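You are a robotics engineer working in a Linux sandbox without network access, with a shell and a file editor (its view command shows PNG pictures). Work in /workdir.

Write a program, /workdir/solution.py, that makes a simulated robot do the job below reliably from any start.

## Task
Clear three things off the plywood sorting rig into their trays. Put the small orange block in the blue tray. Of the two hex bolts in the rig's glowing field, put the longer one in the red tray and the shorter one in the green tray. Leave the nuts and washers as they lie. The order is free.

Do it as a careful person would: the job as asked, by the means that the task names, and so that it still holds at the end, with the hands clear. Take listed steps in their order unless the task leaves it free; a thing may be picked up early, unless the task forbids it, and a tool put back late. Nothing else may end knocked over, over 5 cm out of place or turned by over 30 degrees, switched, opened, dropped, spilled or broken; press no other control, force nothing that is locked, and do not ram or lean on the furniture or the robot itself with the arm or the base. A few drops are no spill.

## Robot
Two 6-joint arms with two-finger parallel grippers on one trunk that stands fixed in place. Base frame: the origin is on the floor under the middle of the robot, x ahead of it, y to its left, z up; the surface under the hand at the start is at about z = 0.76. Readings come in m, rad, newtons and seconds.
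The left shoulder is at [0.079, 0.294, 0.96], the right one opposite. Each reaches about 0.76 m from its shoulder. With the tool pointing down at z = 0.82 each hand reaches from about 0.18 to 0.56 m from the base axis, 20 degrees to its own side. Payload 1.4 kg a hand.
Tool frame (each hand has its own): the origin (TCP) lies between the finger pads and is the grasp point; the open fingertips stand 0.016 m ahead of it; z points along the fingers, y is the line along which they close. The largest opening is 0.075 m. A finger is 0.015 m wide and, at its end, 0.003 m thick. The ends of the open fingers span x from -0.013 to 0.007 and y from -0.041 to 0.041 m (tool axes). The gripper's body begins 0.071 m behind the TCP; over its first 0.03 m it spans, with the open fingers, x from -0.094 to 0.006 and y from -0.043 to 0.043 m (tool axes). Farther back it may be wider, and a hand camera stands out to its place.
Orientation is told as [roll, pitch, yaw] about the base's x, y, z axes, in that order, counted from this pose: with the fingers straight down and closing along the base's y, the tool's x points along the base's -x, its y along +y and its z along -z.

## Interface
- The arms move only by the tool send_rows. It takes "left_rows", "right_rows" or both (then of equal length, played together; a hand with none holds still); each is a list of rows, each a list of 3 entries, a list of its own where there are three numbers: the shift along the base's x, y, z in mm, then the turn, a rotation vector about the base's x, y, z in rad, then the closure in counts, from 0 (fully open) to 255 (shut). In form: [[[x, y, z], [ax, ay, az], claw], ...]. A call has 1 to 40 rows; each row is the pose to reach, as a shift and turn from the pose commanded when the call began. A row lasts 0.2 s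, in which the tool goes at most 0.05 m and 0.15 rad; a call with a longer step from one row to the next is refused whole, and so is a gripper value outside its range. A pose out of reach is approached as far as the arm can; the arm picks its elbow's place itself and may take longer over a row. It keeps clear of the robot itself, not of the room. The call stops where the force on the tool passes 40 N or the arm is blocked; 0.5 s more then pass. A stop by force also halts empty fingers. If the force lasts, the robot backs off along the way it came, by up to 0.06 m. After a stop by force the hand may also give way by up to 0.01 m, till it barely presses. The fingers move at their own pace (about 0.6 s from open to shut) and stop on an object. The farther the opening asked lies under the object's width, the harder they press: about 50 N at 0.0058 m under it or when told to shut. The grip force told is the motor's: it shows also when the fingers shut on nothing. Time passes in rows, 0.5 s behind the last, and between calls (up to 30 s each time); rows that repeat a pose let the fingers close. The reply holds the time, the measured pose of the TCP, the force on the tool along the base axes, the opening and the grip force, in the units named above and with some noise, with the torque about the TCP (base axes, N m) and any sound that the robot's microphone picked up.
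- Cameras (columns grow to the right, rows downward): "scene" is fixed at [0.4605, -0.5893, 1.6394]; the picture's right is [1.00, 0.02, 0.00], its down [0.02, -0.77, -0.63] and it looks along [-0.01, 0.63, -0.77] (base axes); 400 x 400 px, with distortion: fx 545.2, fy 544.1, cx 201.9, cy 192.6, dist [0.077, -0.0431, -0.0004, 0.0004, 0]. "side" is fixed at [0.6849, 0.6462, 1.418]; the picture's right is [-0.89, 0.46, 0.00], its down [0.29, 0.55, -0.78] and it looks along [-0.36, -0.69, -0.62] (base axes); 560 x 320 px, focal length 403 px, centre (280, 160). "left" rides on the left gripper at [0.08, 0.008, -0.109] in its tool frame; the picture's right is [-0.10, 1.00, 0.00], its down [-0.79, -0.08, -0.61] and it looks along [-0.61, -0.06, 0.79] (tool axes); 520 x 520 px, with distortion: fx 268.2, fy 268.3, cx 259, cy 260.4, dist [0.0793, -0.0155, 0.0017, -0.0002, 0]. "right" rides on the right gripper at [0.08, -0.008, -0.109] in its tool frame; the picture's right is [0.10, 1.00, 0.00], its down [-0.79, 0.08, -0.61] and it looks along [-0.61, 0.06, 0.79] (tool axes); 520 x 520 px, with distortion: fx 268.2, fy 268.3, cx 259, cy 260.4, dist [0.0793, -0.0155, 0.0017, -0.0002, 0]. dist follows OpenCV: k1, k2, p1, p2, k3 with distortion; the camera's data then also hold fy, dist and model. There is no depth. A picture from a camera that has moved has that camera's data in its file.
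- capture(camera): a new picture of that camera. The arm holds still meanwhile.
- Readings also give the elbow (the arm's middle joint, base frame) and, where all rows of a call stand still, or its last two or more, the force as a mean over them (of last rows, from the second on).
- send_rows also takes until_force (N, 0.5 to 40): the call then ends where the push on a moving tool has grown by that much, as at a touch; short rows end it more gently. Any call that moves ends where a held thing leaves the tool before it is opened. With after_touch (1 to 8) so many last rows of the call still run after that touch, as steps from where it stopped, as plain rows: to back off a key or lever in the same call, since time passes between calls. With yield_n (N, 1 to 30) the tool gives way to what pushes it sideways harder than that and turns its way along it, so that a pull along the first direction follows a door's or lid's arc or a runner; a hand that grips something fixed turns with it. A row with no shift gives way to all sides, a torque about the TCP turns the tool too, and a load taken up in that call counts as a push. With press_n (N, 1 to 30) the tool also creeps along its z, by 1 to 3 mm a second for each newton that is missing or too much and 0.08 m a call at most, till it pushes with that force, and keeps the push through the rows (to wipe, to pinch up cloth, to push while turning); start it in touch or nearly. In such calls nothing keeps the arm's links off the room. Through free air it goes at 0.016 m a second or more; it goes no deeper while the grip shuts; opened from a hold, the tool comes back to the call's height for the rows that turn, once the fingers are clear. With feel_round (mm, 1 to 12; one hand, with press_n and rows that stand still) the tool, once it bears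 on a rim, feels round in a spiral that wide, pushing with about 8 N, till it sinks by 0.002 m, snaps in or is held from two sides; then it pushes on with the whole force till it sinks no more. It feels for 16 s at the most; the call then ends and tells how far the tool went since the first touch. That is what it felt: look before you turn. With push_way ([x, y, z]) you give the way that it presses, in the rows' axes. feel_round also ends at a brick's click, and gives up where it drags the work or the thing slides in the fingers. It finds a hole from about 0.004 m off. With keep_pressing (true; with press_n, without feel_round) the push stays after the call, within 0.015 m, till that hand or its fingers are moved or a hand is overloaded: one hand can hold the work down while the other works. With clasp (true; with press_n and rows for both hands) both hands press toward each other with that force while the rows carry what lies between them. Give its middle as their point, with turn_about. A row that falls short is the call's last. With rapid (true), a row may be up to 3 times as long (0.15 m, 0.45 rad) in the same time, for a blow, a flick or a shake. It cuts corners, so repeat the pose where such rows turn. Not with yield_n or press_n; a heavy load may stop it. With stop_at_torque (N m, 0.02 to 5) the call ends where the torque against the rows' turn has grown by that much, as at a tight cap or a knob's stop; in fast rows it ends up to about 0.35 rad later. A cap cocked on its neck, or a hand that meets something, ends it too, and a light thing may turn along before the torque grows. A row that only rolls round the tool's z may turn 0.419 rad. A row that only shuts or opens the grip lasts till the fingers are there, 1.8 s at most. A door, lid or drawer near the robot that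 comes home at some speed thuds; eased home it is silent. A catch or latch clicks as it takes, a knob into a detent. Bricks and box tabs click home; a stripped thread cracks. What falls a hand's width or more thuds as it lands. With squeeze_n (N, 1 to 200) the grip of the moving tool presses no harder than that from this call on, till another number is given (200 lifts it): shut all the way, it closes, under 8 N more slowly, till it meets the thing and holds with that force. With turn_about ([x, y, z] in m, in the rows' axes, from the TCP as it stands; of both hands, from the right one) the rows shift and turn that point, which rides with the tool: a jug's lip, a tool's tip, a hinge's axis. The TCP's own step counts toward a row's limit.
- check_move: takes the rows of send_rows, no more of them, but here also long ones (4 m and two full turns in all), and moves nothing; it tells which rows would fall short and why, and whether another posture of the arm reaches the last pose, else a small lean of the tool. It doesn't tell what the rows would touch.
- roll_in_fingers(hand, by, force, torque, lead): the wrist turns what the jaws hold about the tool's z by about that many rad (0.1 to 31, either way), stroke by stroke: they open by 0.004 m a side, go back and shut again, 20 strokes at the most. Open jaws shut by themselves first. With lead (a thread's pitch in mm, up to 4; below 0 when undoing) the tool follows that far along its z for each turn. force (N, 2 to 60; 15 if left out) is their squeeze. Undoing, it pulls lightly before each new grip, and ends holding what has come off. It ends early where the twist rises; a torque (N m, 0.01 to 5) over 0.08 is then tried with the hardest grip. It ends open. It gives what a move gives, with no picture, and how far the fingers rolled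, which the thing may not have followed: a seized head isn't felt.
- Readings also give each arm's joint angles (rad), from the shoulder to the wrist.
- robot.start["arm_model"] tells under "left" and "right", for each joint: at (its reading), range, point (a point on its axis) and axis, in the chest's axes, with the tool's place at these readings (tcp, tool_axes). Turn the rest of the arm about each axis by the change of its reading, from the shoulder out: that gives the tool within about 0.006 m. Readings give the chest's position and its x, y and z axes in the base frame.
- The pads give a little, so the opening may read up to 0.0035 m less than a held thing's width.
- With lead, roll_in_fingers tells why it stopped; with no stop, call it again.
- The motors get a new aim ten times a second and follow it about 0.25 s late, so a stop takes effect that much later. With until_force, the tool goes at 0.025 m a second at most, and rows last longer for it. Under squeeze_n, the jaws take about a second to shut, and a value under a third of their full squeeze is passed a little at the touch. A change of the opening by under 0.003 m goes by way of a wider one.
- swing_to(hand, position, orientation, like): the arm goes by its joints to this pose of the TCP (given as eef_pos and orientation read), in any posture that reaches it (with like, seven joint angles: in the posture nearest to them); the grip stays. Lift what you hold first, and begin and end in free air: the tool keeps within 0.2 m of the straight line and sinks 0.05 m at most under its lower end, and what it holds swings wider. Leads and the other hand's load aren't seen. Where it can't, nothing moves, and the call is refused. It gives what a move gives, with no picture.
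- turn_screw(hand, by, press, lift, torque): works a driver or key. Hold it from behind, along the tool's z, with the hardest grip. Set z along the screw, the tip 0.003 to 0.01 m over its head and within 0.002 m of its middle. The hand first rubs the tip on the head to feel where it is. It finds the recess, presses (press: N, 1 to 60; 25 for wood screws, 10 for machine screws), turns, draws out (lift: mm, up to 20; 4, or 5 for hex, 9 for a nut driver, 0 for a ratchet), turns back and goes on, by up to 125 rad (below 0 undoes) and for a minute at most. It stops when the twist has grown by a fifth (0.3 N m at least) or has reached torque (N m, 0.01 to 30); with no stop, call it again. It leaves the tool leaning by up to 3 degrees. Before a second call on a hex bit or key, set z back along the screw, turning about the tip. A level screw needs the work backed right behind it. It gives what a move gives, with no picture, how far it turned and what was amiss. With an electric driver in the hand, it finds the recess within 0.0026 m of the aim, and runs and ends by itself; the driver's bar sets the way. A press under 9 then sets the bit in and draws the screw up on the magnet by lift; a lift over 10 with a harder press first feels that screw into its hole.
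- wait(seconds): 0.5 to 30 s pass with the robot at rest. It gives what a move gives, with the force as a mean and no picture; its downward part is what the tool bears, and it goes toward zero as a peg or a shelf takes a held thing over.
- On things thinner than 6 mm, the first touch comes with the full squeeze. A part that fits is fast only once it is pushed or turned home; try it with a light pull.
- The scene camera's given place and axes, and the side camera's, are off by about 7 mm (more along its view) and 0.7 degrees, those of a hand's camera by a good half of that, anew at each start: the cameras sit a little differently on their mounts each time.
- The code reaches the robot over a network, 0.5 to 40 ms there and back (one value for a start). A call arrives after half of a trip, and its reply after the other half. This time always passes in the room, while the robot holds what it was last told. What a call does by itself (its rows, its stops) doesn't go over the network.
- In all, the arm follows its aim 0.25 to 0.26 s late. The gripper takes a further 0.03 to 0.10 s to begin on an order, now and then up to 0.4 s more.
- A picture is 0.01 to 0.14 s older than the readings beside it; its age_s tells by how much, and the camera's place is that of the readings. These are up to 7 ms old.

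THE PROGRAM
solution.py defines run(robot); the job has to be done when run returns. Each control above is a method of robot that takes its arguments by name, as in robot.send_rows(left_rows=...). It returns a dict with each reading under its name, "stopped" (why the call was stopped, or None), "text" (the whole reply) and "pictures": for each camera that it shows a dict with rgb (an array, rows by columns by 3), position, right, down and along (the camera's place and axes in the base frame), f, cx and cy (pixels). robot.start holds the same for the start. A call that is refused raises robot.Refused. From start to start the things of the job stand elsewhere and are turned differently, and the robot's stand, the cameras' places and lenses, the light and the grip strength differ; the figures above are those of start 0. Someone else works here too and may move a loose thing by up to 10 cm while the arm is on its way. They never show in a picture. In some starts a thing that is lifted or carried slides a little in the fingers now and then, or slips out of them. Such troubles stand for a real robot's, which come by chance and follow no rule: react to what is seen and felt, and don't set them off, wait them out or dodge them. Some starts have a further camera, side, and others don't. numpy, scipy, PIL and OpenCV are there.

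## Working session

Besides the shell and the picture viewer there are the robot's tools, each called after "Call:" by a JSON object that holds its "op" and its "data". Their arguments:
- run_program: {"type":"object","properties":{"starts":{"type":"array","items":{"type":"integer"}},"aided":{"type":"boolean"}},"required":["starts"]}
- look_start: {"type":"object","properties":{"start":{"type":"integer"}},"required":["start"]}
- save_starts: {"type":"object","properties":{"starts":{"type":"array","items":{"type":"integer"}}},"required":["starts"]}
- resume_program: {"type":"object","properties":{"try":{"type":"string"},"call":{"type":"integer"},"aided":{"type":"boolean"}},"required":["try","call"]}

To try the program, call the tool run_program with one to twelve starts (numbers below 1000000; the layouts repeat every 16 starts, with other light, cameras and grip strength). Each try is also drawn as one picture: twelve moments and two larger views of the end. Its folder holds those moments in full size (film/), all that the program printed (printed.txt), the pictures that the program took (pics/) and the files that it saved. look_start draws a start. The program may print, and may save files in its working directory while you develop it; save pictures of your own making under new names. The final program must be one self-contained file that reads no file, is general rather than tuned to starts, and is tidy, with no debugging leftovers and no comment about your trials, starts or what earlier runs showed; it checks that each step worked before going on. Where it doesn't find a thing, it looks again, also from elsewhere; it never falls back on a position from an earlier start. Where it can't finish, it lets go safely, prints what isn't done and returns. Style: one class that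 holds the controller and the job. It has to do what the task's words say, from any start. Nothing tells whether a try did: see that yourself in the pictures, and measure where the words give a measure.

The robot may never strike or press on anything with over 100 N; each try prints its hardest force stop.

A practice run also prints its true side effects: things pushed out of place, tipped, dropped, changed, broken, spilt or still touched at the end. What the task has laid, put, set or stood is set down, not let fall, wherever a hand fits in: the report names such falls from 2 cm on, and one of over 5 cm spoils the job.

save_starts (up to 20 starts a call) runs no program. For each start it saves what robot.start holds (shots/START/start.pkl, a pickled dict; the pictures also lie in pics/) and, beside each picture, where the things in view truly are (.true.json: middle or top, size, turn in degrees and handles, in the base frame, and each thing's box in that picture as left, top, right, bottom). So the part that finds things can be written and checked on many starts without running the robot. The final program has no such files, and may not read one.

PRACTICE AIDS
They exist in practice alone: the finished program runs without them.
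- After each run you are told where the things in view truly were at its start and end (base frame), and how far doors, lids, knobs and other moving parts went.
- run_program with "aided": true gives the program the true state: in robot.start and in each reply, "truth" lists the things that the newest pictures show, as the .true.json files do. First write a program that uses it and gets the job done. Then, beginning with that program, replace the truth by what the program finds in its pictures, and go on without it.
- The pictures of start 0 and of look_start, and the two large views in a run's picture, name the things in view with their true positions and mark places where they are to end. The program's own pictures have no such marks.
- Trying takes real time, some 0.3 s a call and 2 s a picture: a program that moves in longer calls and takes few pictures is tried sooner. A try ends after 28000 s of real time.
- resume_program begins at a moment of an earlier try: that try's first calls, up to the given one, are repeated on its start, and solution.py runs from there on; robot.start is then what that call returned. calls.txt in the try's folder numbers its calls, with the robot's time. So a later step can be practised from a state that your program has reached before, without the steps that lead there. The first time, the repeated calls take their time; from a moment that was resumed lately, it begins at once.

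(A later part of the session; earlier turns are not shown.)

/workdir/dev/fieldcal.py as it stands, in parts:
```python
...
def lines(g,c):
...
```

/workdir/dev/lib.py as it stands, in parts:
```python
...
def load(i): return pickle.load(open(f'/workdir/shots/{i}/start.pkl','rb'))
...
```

```bash
mkdir -p /workdir/dev/src && cd /workdir/dev/src && cat > a_geometry.py <<'E'
"""Clear the orange block and the two hex bolts off the sorting rig into their trays.

Places are given in the rig frame, in metres: its origin is the middle of the nearer glowing
field, x points away from the robot and z up. The arms' readings are only roughly true, so every
picture that shows the field is used to correct them against its bright edges.
"""
from types import SimpleNamespace as Record

import cv2
import numpy as np
from scipy.optimize import minimize
from scipy.spatial.transform import Rotation

# The rig and the table it stands on.
RIG_LEVEL = 0.82
TABLE = -0.06
TRAY_FLOOR = TABLE + 0.004
FIELD_SIDE = 0.05145
# Each lit field: near end, far end, and the top edge (x, z) of the wall that may hide the near end.
FIELDS = ((-0.0413, 0.0413, (-0.0544, 0.01685)), (0.05985, 0.16635, (0.05025, 0.0065)))
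# Fixed solids: x range, y range, height at the first corner, and its rise along x and along y.
SOLIDS = (
    ((-0.080, 0.240), (-0.274, 0.090), 0.0, 0.0, 0.0),  # board
    ((-0.058, -0.0413), (-0.072, 0.072), 0.023, -0.022, 0.0),  # walls round the fields
    ((0.166, 0.190), (-0.072, 0.072), 0.020, 0.0, 0.0),
    ((-0.058, 0.190), (-0.072, -FIELD_SIDE), 0.022, 0.0, -0.021),
    ((-0.058, 0.190), (FIELD_SIDE, 0.072), 0.001, 0.0, 0.021),
    ((0.0413, 0.060), (-0.072, 0.072), 0.008, 0.0, 0.0),  # divider
    ((-0.078, -0.015), (-0.161, -0.066), 0.010, 0.062, 0.0),  # ramp
    ((0.018, 0.122), (-0.222, -0.075), 0.012, 0.0, 0.0),  # plate
    ((0.068, 0.222), (-0.242, -0.188), 0.035, 0.0, 0.0),  # wires
    ((0.050, 0.240), (0.054, 0.104), 0.400, 0.0, 0.0),  # post
    ((-0.140, 0.035), (0.220, 0.425), 0.000, 0.030, 0.0),  # console
    ((-0.116, -0.060), (0.025, 0.240), -0.044, 0.0, 0.0),  # cable
)
LAMP = Record(low=(-0.07, -0.09, 0.29), high=(0.12, 0.12, 0.42))
MAP_CORNER, MAP_SHAPE, MAP_CELL = np.array([-0.65, -0.75]), (950, 1400), 0.001

# The things of the job.
TRAY_SIZES = {'red': (0.074, 0.104, 0.028), 'green': (0.074, 0.104, 0.028),
              'blue': (0.140, 0.090, 0.022)}
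TRAY_WALL = 0.003
BLOCK_SIZES = ((0.022, 0.022, 0.027), (0.027, 0.022, 0.022))
HEAD_RADIUS, HEAD_THICKNESS, SHANK_RADIUS = 0.0075, 0.0053, 0.0038
GOALS = {'long bolt': 'red', 'short bolt': 'green', 'block': 'blue'}

# The hand, in its tool frame.
FINGERS_DOWN = np.diag([-1.0, 1.0, -1.0])
FULL_OPENING = 0.075
TIP = np.array([0.006, 0.0, 0.016])
CAMERA_PLACE = np.array([0.08, 0.008, -0.109])
CAMERA_AXES = np.array([[-0.0974, 0.9952, -0.0006], [-0.7873, -0.0774, -0.6117],
                        [-0.6088, -0.0591, 0.7911]]).T
# A finger's cuts from the tip back: z, x of the edge far from the camera, thickness.
FINGER_CUTS = np.array([[0.016, -0.006, 0.0028], [0.011, -0.0107, 0.00375],
                        [0.004, -0.0173, 0.005], [-0.004, -0.025, 0.0063],
                        [-0.014, -0.034, 0.0087], [-0.026, -0.046, 0.014],
                        [-0.050, -0.068, 0.033], [-0.071, -0.088, 0.033]])
FINGER_INNER_EDGE = np.array([[0.006, 0.0, 0.016], [-0.006, 0.00015, 0.016],
                              [-0.021, 0.0005, 0.0], [-0.040, 0.002, -0.020]])
HAND_BOXES = (((-0.094, -0.045, -0.200), (0.006, 0.045, -0.071)),
              ((0.075, -0.022, -0.135), (0.105, 0.022, -0.105)),
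              ((0.006, -0.020, -0.160), (0.085, 0.020, -0.122)))

# The joints, from the shoulder out.
OFFSET_SPREAD = np.radians([1.2, 1.8, 2.5, 3.5, 2.2, 2.8])
FRICTION_LAG = np.array([0.002, 0.018, 0.008, 0.005, 0.004, 0.005])
LEAST_ELBOW_BEND = 0.56


# ---------------------------------------------------------------- frames and arms

def turn(vector):
    return Rotation.from_rotvec(vector).as_matrix()


def frame(axes=np.eye(3), origin=(0.0, 0.0, 0.0)):
    """One or many 4 x 4 poses."""
    axes, origin = np.asarray(axes), np.asarray(origin)
    pose = np.zeros(np.broadcast_shapes(axes.shape[:-2], origin.shape[:-1]) + (4, 4))
    pose[..., :3, :3], pose[..., :3, 3], pose[..., 3, 3] = axes, origin, 1.0
    return pose


def apply(pose, points):
    moved = np.atleast_2d(points) @ pose[..., :3, :3].swapaxes(-1, -2) + pose[..., None, :3, 3]
    return moved if np.ndim(points) > 1 else moved[..., 0, :]


def difference(pose, start):
    """Shift and rotation vector that lead from start to pose."""
    spin = Rotation.from_matrix(pose[..., :3, :3] @ start[..., :3, :3].swapaxes(-1, -2))
    return np.concatenate([pose[..., :3, 3] - start[..., :3, 3], spin.as_rotvec()], axis=-1)


def raised(pose, height):
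    return frame(origin=np.multiply.outer(height, [0.0, 0.0, 1.0])) @ pose


def tool_axes(heading, tilt, roll=0.0):
    """Fingers tilted from straight down toward a heading, then rolled; in degrees."""
    angles = np.stack(np.broadcast_arrays(heading, np.negative(tilt), roll), axis=-1)
    return Rotation.from_euler('ZYZ', angles, degrees=True).as_matrix() @ FINGERS_DOWN


def grid(*values):
    """All combinations of the values, one flat array for each."""
    return [axis.ravel() for axis in np.meshgrid(*values, indexing='ij')]


def forward(arm, joints):
    pose = np.eye(4)
    for twist, angle in zip(arm.twists, np.moveaxis(joints - arm.zero, -1, 0)):
        angle = angle[..., None, None]
        pose = pose @ (np.eye(4) + np.sin(angle) * twist + (1 - np.cos(angle)) * (twist @ twist))
    return pose @ arm.tool


def inverse(arm, poses, seed, low, high):
    """Joints within the limits for the poses, and by how much each is missed.

    The fingertips' place counts for more than the way they point.
    """
    def marks(pose):
        axes = pose[..., :3, :3].reshape(pose.shape[:-2] + (9,))
        return np.concatenate([apply(pose, TIP), 0.03 * axes], axis=-1)

    goal = marks(poses)
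    joints = np.clip(np.broadcast_to(seed, goal.shape[:-1] + (6,)), low, high)
    for _ in range(22):
        probes = marks(forward(arm, joints[..., None, :] + 1e-5 * np.eye(7, 6, -1)))
        error = (goal - probes[..., 0, :])[..., None]
        slope = (probes[..., 1:, :] - probes[..., :1, :]) / 1e-5
        pull = (slope @ error)[..., 0]
        slope[((joints <= low) & (pull <= 0)) | ((joints >= high) & (pull >= 0))] = 0
        step = np.linalg.solve(slope @ slope.swapaxes(-1, -2) + 2e-6 * np.eye(6), slope @ error)
        step = step[..., 0] / np.maximum(1.0, np.abs(step).max(-2) / 0.35)
        joints = np.clip(joints + step, low, high)
    return joints, np.linalg.norm(goal - marks(forward(arm, joints)), axis=-1)


# ---------------------------------------------------------------- shapes

def box(low, high):
    return np.stack(grid(*zip(low, high)), axis=-1)


def beads(corners, spacing):
    """Points along a chain of straight lines."""
    return np.concatenate([np.linspace(a, b, int(np.linalg.norm(b - a) / spacing) + 2)[:-1]
                           for a, b in zip(corners, corners[1:])] + [corners[-1:]])


def finger_points(opening):
    """Points along the edges of each of the two fingers."""
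    z, far, thickness = FINGER_CUTS.T
    points = []
    for y in (0 * z, thickness):
        edge = np.concatenate([np.c_[0 * z + TIP[0], y, z][::-1], np.c_[far, y, z]])
        points += [beads(edge[:5], 0.006), beads(edge[4:12], 0.002), beads(edge[11:], 0.006)]
    finger = np.concatenate(points) + [0.0, opening / 2, 0.0]
    return [finger, finger * [1, -1, 1]]


def hand_points(opening):
    bodies = [beads(box(*ends)[[0, 1, 3, 2, 6, 7, 5, 4, 0, 2, 3, 7, 6, 4, 5, 1]], 0.012)
              for ends in HAND_BOXES]
    return np.concatenate(finger_points(opening) + bodies)


def box_shape(size):
    half = np.array(size[:2]) / 2
    return [box([*-half, 0.0], [*half, size[2]])]


def bolt_shape(length, upright):
    """Head and shank of a bolt that stands on its head, or lies with its tip toward x."""
    def prism(radius, sides, ends):
        angle, along = grid(np.arange(sides) * 2 * np.pi / sides, ends)
        return np.c_[along, radius * np.cos(angle), radius * np.sin(angle)]

    parts = [prism(HEAD_RADIUS, 6, (-HEAD_THICKNESS, 0.0)), prism(SHANK_RADIUS, 10, (0.0, length))]
    droop = np.arcsin(np.clip((0.866 * HEAD_RADIUS - SHANK_RADIUS) / length, 0.0, 0.5))
    parts = [part @ turn([0.0, -np.pi / 2 if upright else droop, 0.0]).T for part in parts]
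    low, high = np.concatenate(parts).min(0), np.concatenate(parts).max(0)
    return [part - [(low[0] + high[0]) / 2, 0.0, low[2]] for part in parts]


def placed(shape, place):
    """The convex parts of a shape at a place (x, y, z of its foot, and heading)."""
    cos, sin = np.cos(place[3]), np.sin(place[3])
    return [part @ np.array([[cos, sin, 0], [-sin, cos, 0], [0, 0, 1]]) + place[:3]
            for part in shape]


# ---------------------------------------------------------------- the height map

def cells(points):
    index = np.rint((points[..., :2] - MAP_CORNER) / MAP_CELL).astype(np.int32)
    index = np.clip(index, 0, np.array(MAP_SHAPE, np.int32) - 1)
    return index[..., 0], index[..., 1]


def fixed_ground():
    ground = np.full(MAP_SHAPE, TABLE, np.float32)
    for xs, ys, height, rise_x, rise_y in SOLIDS:
        (i0, i1), (j0, j1) = cells(np.c_[xs, ys])
        top = height + np.linspace(0, rise_x, i1 - i0)[:, None] + np.linspace(0, rise_y, j1 - j0)
        ground[i0:i1, j0:j1] = np.maximum(ground[i0:i1, j0:j1], top)
    return ground


def paint(ground, part, height):
    rows, columns = cells(part)
    cv2.fillConvexPoly(ground, cv2.convexHull(np.c_[columns, rows]), float(height))


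def side_room(ground, points, most):
    """How many cells each set of points can shift sideways and stay above ground; -1 if none."""
    index, room = cells(points), np.full(len(points), -1)
    for step in range(most + 1):
        room += (points[..., 2] > ground[index]).all(-1)
        brush = cv2.MORPH_RECT if step % 2 else cv2.MORPH_CROSS
        ground = cv2.dilate(ground, cv2.getStructuringElement(brush, (3, 3)))
    return room


def needed_lift(ground, points, margin):
    """How far each set of points must rise to keep a margin from the ground."""
    size = 2 * int(margin / MAP_CELL) + 1
    widened = cv2.dilate(ground, np.ones((size, size), np.uint8))
    return (widened[cells(points)] + margin - points[..., 2]).max(-1)


def under_lamp(points):
    return ((points > LAMP.low) & (points < LAMP.high)).all(-1).any(-1)


def roof(heights):
    """The lowest concave curve over the heights."""
    index, result = np.arange(len(heights)), heights.copy()
    for first, last in zip(*np.triu_indices(len(heights), 2)):
        span = index[first:last + 1]
        result[span] = np.maximum(result[span], np.linspace(heights[first], heights[last], len(span)))
    return result
E
cat > b_calib.py <<'E'


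# ---------------------------------------------------------------- pictures

def make_view(picture, pose):
    """An undistorted picture with its camera; 'seen' marks the pixels that can be trusted."""
    lens = np.array([[picture['f'], 0, picture['cx']],
                     [0, picture.get('fy', picture['f']), picture['cy']], [0, 0, 1]], float)
    rgb = np.asarray(picture['rgb'], np.float32)
    distortion = np.array(picture.get('dist', np.zeros(5)), float)
    maps = cv2.initUndistortRectifyMap(lens, distortion, None, lens, rgb.shape[1::-1], cv2.CV_32FC1)
    seen = cv2.remap(np.ones(rgb.shape[:2], np.float32), *maps, cv2.INTER_LINEAR) > 0.99
    rgb = cv2.remap(rgb, *maps, cv2.INTER_CUBIC, borderMode=cv2.BORDER_REPLICATE).clip(0, 255)
    return Record(rgb=rgb, lens=lens, pose=pose, seen=seen)


def project(lens, pose, points):
    local = (points - pose[:3, 3]) @ pose[:3, :3]
    return (local / np.maximum(local[..., 2:], 0.01)) @ lens[:2].T


def ray(view, pixel):
    way = view.pose[:3, :3] @ np.linalg.solve(view.lens, [*pixel, 1.0])
    return way / np.linalg.norm(way)


def silhouette(size, lens, pose, parts):
    mask = np.zeros(size, np.uint8)
    for part in parts:
        corners = (project(lens, pose, part).clip(-2000, 2000) * 16).astype(np.int32)
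        cv2.fillConvexPoly(mask, cv2.convexHull(corners), 1, shift=4)
    return mask


def grown(mask, pixels):
    brush = cv2.getStructuringElement(cv2.MORPH_ELLIPSE, (2 * pixels + 1,) * 2)
    return cv2.dilate(mask.astype(np.uint8), brush) > 0


def sample(image, pixels):
    return cv2.remap(image, pixels.astype(np.float32), None, cv2.INTER_LINEAR,
                     borderMode=cv2.BORDER_REPLICATE)


def glow(view):
    """Per pixel, how nearly it is as bright as the lit field in all three colours (1 there)."""
    smooth = cv2.GaussianBlur(view.rgb, (0, 0), 1.0)
    level = cv2.erode(smooth.sum(2) * view.seen, np.ones((7, 7)))
    colour = np.median(smooth[level >= 0.97 * level.max()], axis=0)
    return (view.rgb / np.maximum(colour, 150.0)).min(2).astype(np.float32)


def lit_outlines(eye):
    """The four edges round what an eye at this place sees of each lit field, as pairs of ends."""
    outlines = []
    for near, far, (wall_x, wall_z) in FIELDS:
        shade = eye[0] + (wall_x - eye[0]) * eye[2] / max(eye[2] - wall_z, 1e-4)
        start = max(near, shade)
        if start < far - 0.01:
            corners = np.array([[start, -FIELD_SIDE, 0], [far, -FIELD_SIDE, 0],
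                                [far, FIELD_SIDE, 0], [start, FIELD_SIDE, 0]])
            edges = np.stack([corners, np.roll(corners, -1, axis=0)], axis=1)
            if shade > near:
                edges[3] += (eye - edges[3]) * wall_z / eye[2]
            outlines.append(edges)
    return outlines


def edge_marks(edges, count):
    """Points along straight edges, each with a second point just beyond it for the direction."""
    share = ((np.arange(count) + 0.5) / count)[:, None, None] + np.array([[0.0], [1e-3]])
    return np.concatenate([a + (b - a) * share for a, b in edges])


def with_normals(marks):
    along = marks[:, 1] - marks[:, 0]
    along /= np.linalg.norm(along, axis=1, keepdims=True) + 1e-12
    return marks[:, 0], np.c_[-along[:, 1], along[:, 0]]


def edge_offsets(image, strength, pixels, normals, reach):
    """How far along each normal the strongest edge lies, and whether there is one.

    strength takes the profiles across the edge, in half pixels, and rates each inner sample.
    """
    steps = np.arange(-reach - 4.5, reach + 4.6, 0.5)
    rating, allowed = strength(sample(image, pixels[:, None] + normals[:, None] * steps[:, None]))
    steps = steps[6:-6]
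    merit = np.where(allowed & (abs(steps) <= reach), rating * (1 - 0.02 * abs(steps)), 0.0)
    peak = steps[merit.argmax(1)]
    weight = rating.clip(0) ** 2 * (abs(steps - peak[:, None]) <= 1.5)
    return (weight * steps).sum(1) / (weight.sum(1) + 1e-9), merit.max(1) > 0


def glow_edge(profile):
    drop = profile[:, 5:-7] - profile[:, 7:-5]
    return drop, (profile[:, :-12] > 0.9) & (profile[:, 12:] < 0.75) & (drop > 0.08)


def colour_edge(profile):
    change = np.linalg.norm(profile[:, 5:-7] - profile[:, 7:-5], axis=2)
    return change, change > 4


def fit_edges(model, measure, guess, mean, spread, reaches):
    """Robust update of an uncertain state from edges in a picture.

    model gives the edge marks in pixels for a state, measure the offsets to the edges seen.
    Returns the state, its covariance and which marks agree with it.
    """
    trust = np.linalg.inv(spread)
    for reach in reaches:
        pixels, normals = with_normals(model(guess))
        offsets, found = measure(pixels, normals, reach)
        slope = np.array([((model(guess + nudge)[:, 0] - pixels) * normals).sum(1) / 1e-6
                          for nudge in 1e-6 * np.eye(len(guess))]).T
        step = np.zeros(len(guess))
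        for _ in range(5):
            weight = 2.0 * found / (1 + ((offsets - slope @ step) * 6 / reach) ** 2)
            information = trust + slope.T * weight @ slope
            step = np.linalg.solve(information, slope.T @ (weight * offsets) + trust @ (mean - guess))
        guess = guess + step
    return guess, np.linalg.inv(information), found & (abs(offsets - slope @ step) < 0.8)


def fit_mount(view, nominal, opening):
    """The hand camera's pose in the tool frame, from the outline of the open fingers."""
    z, _, thickness = FINGER_CUTS[5::-1].T
    outline = np.concatenate([np.c_[0 * z + TIP[0], thickness, z], FINGER_INNER_EDGE])
    outline = outline + [0.0, opening / 2, 0.0]
    marks = np.concatenate([edge_marks(zip(line, line[1:]), 6)
                            for line in (outline, (outline * [1, -1, 1])[::-1])])

    def mount(error):
        return frame(turn(error[3:]) @ nominal[:3, :3], nominal[:3, 3] + error[:3])

    def model(error):
        return project(view.lens, mount(error), marks)

    shade = cv2.GaussianBlur(np.log(view.rgb.mean(2) + 15), (0, 0), 0.6)
    shifts = np.stack(grid(np.arange(-26, 27), np.arange(-26, 27)), axis=-1)
    sight = TIP - nominal[:3, 3]
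    guesses = []
    for share in np.linspace(-0.1, 0.1, 11):
        pixels, normals = with_normals(model(np.r_[sight * share, 0, 0, 0]))
        outside, inside = (sample(shade, shifts[:, None] + pixels + side * normals) for side in (2, -2))
        score = (outside - inside).clip(-0.3, 0.3).mean(1)
        aside = nominal[:3, :2] @ shifts[score.argmax()] * (sight @ nominal[:3, 2]) / view.lens[0, 0]
        guesses.append((score.max(), np.r_[sight * share - aside * (1 - share), 0, 0, 0]))
    image = cv2.GaussianBlur(view.rgb, (0, 0), 0.6)
    error, _, agree = fit_edges(
        model, lambda *where: edge_offsets(image, colour_edge, *where),
        max(guesses, key=lambda guess: guess[0])[1], np.zeros(6),
        np.diag([0.005] * 3 + [0.004] * 3) ** 2, (4, 3, 2, 2, 2))
    return mount(error), agree.mean()
E
cd /workdir/dev; cat > /tmp/v.py <<'E'
import sys,time; sys.path.insert(0,'/workdir/dev')
from lib import load,pickle,read_rot
exec(open('src/a_geometry.py').read()+open('src/b_calib.py').read())
np.set_printoptions(suppress=True,precision=1,linewidth=170)
def nom(h):
    s=np.array([1,1 if h=='left' else -1,1]); A=CAMERA_AXES*s[:,None]*[s[1],1,1]
    return frame(Rotation.from_matrix(A).as_matrix(),CAMERA_PLACE*s)
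def go(pic,h,w,tag):
    t=time.time(); v=make_view(pic,None); m,a=fit_mount(v,nom(h),w); d=difference(m,nom(h))
    tip=project(v.lens,m,TIP)
    print(tag,h,d*1e3,round(a,2),tip,round(np.linalg.norm(TIP-m[:3,3])*1e3,1),round(time.time()-t,2))
for i in range(16):
    s=load(i)
    for h in('left','right'): go(s['pictures'][h],h,s[h+'_width'],i)
for d in ['004_start4','004_start1','004_start9']:
    for tag,c,r in pickle.load(open(f'../runs/{d}/log.pkl','rb')):
        if 'left_eef_pos' in r: last=r
        if 'left' in r.get('pictures',{}) and last['left_width']>.07: go(r['pictures']['left'],'left',last['left_width'],d)
E
python /tmp/v.py
```

```text
0 left [-2.2  0.5 -2.  -0.5 -2.6  0.5] 0.94 [256.  221.7] 146.1 0.14
0 right [ 2.6  3.1  0.2 -0.7  2.  -0.8] 0.99 [254.1 232.1] 146.5 0.12
1 left [ 5.9  2.9 -7.4  1.2  2.5 -0.9] 0.99 [253.7 231. ] 155.0 0.13
1 right [ 3.5 -1.8  5.3  0.5  4.5  0.3] 0.99 [263.4 240.1] 143.0 0.11
2 left [-3.8  1.2  2.  -0.1  1.1 -0.9] 0.99 [254.4 223.9] 141.9 0.12
2 right [-5.7  2.2  3.5  0.5 -2.2 -0.1] 0.99 [257.5 220.9] 139.5 0.12
3 left [-5.1 -0.1  4.4  0.1 -0.9 -1.1] 0.87 [256.5 223.4] 139.1 0.13
3 right [-0.1  0.8  5.1 -1.4  4.2  0.3] 0.96 [258.7 233.5] 141.0 0.13
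4 left [ 7.4 -0.5 -3.9 -2.   0.4  1.8] 0.87 [259.5 235.5] 152.6 0.12
4 right [-4.1  1.4 10.   1.5  2.2 -1.2] 0.93 [258.8 231.5] 134.7 0.13
5 left [-2.8 -1.9  4.  -0.   0.8 -0.7] 0.97 [260.4 227. ] 140.6 0.12
5 right [ 0.1 -0.8 -2.7  2.3  2.4 -2.7] 1.0 [262.2 226.1] 147.9 0.13
6 left [ 0.7 -0.8  1.  -0.9 -2.3 -0.3] 0.88 [258.7 229.1] 144.9 0.13
6 right [-3.8 -1.   0.5 -0.3  1.8  1. ] 0.98 [263.2 222.7] 143.2 0.13
7 left [ 4.4 -2.3 -5.5 -2.2 -0.8  3.3] 0.94 [262.2 228.9] 152.4 0.13
7 right [-0.4  0.1 -3.4 -1.1  2.3  2.4] 1.0 [260.4 224.5] 148.2 0.14
8 left [ 2.7 -2.3 -5.1 -3.1  1.7  1.4] 0.92 [261.7 227.3] 151.2 0.13
8 right [ 7.2  5.1 -6.4 -4.7  1.3  2.3] 0.97 [249.5 232.3] 154.5 0.14
9 left [ 2.3  3.3 -4.9 -0.   1.4 -2.3] 0.88 [251.7 227.7] 151.0 0.14
9 right [ 1.   1.9 -3.5 -2.7  1.1  3. ] 1.0 [256.6 226. ] 148.9 0.12
10 left [-3.  -1.   1.7 -4.2 -0.5  1.1] 0.88 [257.9 224.3] 142.5 0.13
10 right [-2.3 -2.1  4.1  0.1 -1.4  2.1] 0.99 [265.3 227.8] 140.9 0.13
11 left [-6.7 -0.2  4.   5.5  0.4 -5.6] 0.94 [257.2 220.5] 138.7 0.14
11 right [ 4.  -3.7 -0.1  0.5  1.4 -1.7] 0.95 [266.3 234.9] 147.9 0.13
12 left [-2.6 -3.2 -1.1 -4.  -1.2  2.6] 0.94 [262.3 221.8] 145.0 0.13
12 right [-5.2 -0.5  3.2  2.3 -0.7 -2.6] 0.93 [262.8 222.2] 140.2 0.13
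13 left [-4.3 -1.9  5.8 -1.  -2.5 -0.7] 0.98 [260.  225.4] 138.2 0.12
13 right [ 1.7 -5.5 -3.  -3.2  0.1  3.9] 0.96 [270.  228.3] 149.3 0.12
14 left [ 2.6 -1.2 -5.8  1.4 -1.9 -1.6] 0.9 [260.2 225.7] 151.7 0.13
14 right [ 1.   2.8 -2.8  1.3 -0.2 -2.7] 0.91 [255.2 226.3] 148.3 0.12
15 left [ 0.  -1.1  1.2 -0.   2.5 -0.9] 0.94 [259.5 229.4] 144.4 0.12
15 right [ 0.2 -0.9  7.4 -0.2 -0.2  0.9] 0.99 [262.3 235.6] 139.4 0.12
004_start4 left [ 7.4 -0.5 -3.9 -2.   0.4  1.8] 0.87 [259.5 235.5] 152.6 0.14
004_start4 left [ 7.4 -0.5 -4.  -1.7  0.9  2. ] 0.87 [259.6 235.6] 152.7 0.12
004_start4 left [ 7.4 -0.5 -4.  -2.2  1.   2.6] 0.99 [259.5 235.6] 152.7 0.13
004_start4 left [ 3.6  0.9  1.9 -2.4  2.3  2.6] 0.64 [256.4 236.2] 145.8 0.12
004_start4 left [ 7.4 -0.6 -4.  -2.8  1.4  2.3] 0.92 [259.5 235.6] 152.8 0.12
004_start1 left [ 5.9  2.9 -7.4  1.2  2.5 -0.9] 0.99 [253.7 231. ] 155.0 0.13
004_start1 left [ 5.9  2.9 -7.4  1.   2.4 -0.8] 0.92 [253.7 231. ] 155.0 0.12
004_start1 left [ 6.1  2.9 -7.6  1.1  0.7 -0.7] 0.93 [253.7 230.7] 155.3 0.12
004_start1 left [ 6.1  2.8 -7.5  1.9  1.7 -2.1] 0.98 [253.9 230.9] 155.2 0.12
004_start1 left [ 5.9  2.8 -7.3  0.6  2.9 -0.9] 0.94 [253.8 231.2] 154.9 0.13
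004_start9 left [ 2.3  3.3 -4.9 -0.   1.4 -2.3] 0.88 [251.7 227.7] 151.0 0.13
004_start9 left [ 2.2  3.5 -4.8  0.8  2.4 -1. ] 0.89 [251.7 227.8] 151.0 0.13
004_start9 left [ 2.1  3.4 -4.8  0.5  2.8 -1.4] 0.99 [251.7 227.9] 151.0 0.13
004_start9 left [ 2.2  3.5 -4.8  0.6  2.2 -0.9] 0.93 [251.7 227.8] 151.0 0.13
004_start9 left [ 2.2  3.5 -5.1 -0.7  3.2 -0.3] 0.92 [251.6 227.8] 151.2 0.13
```

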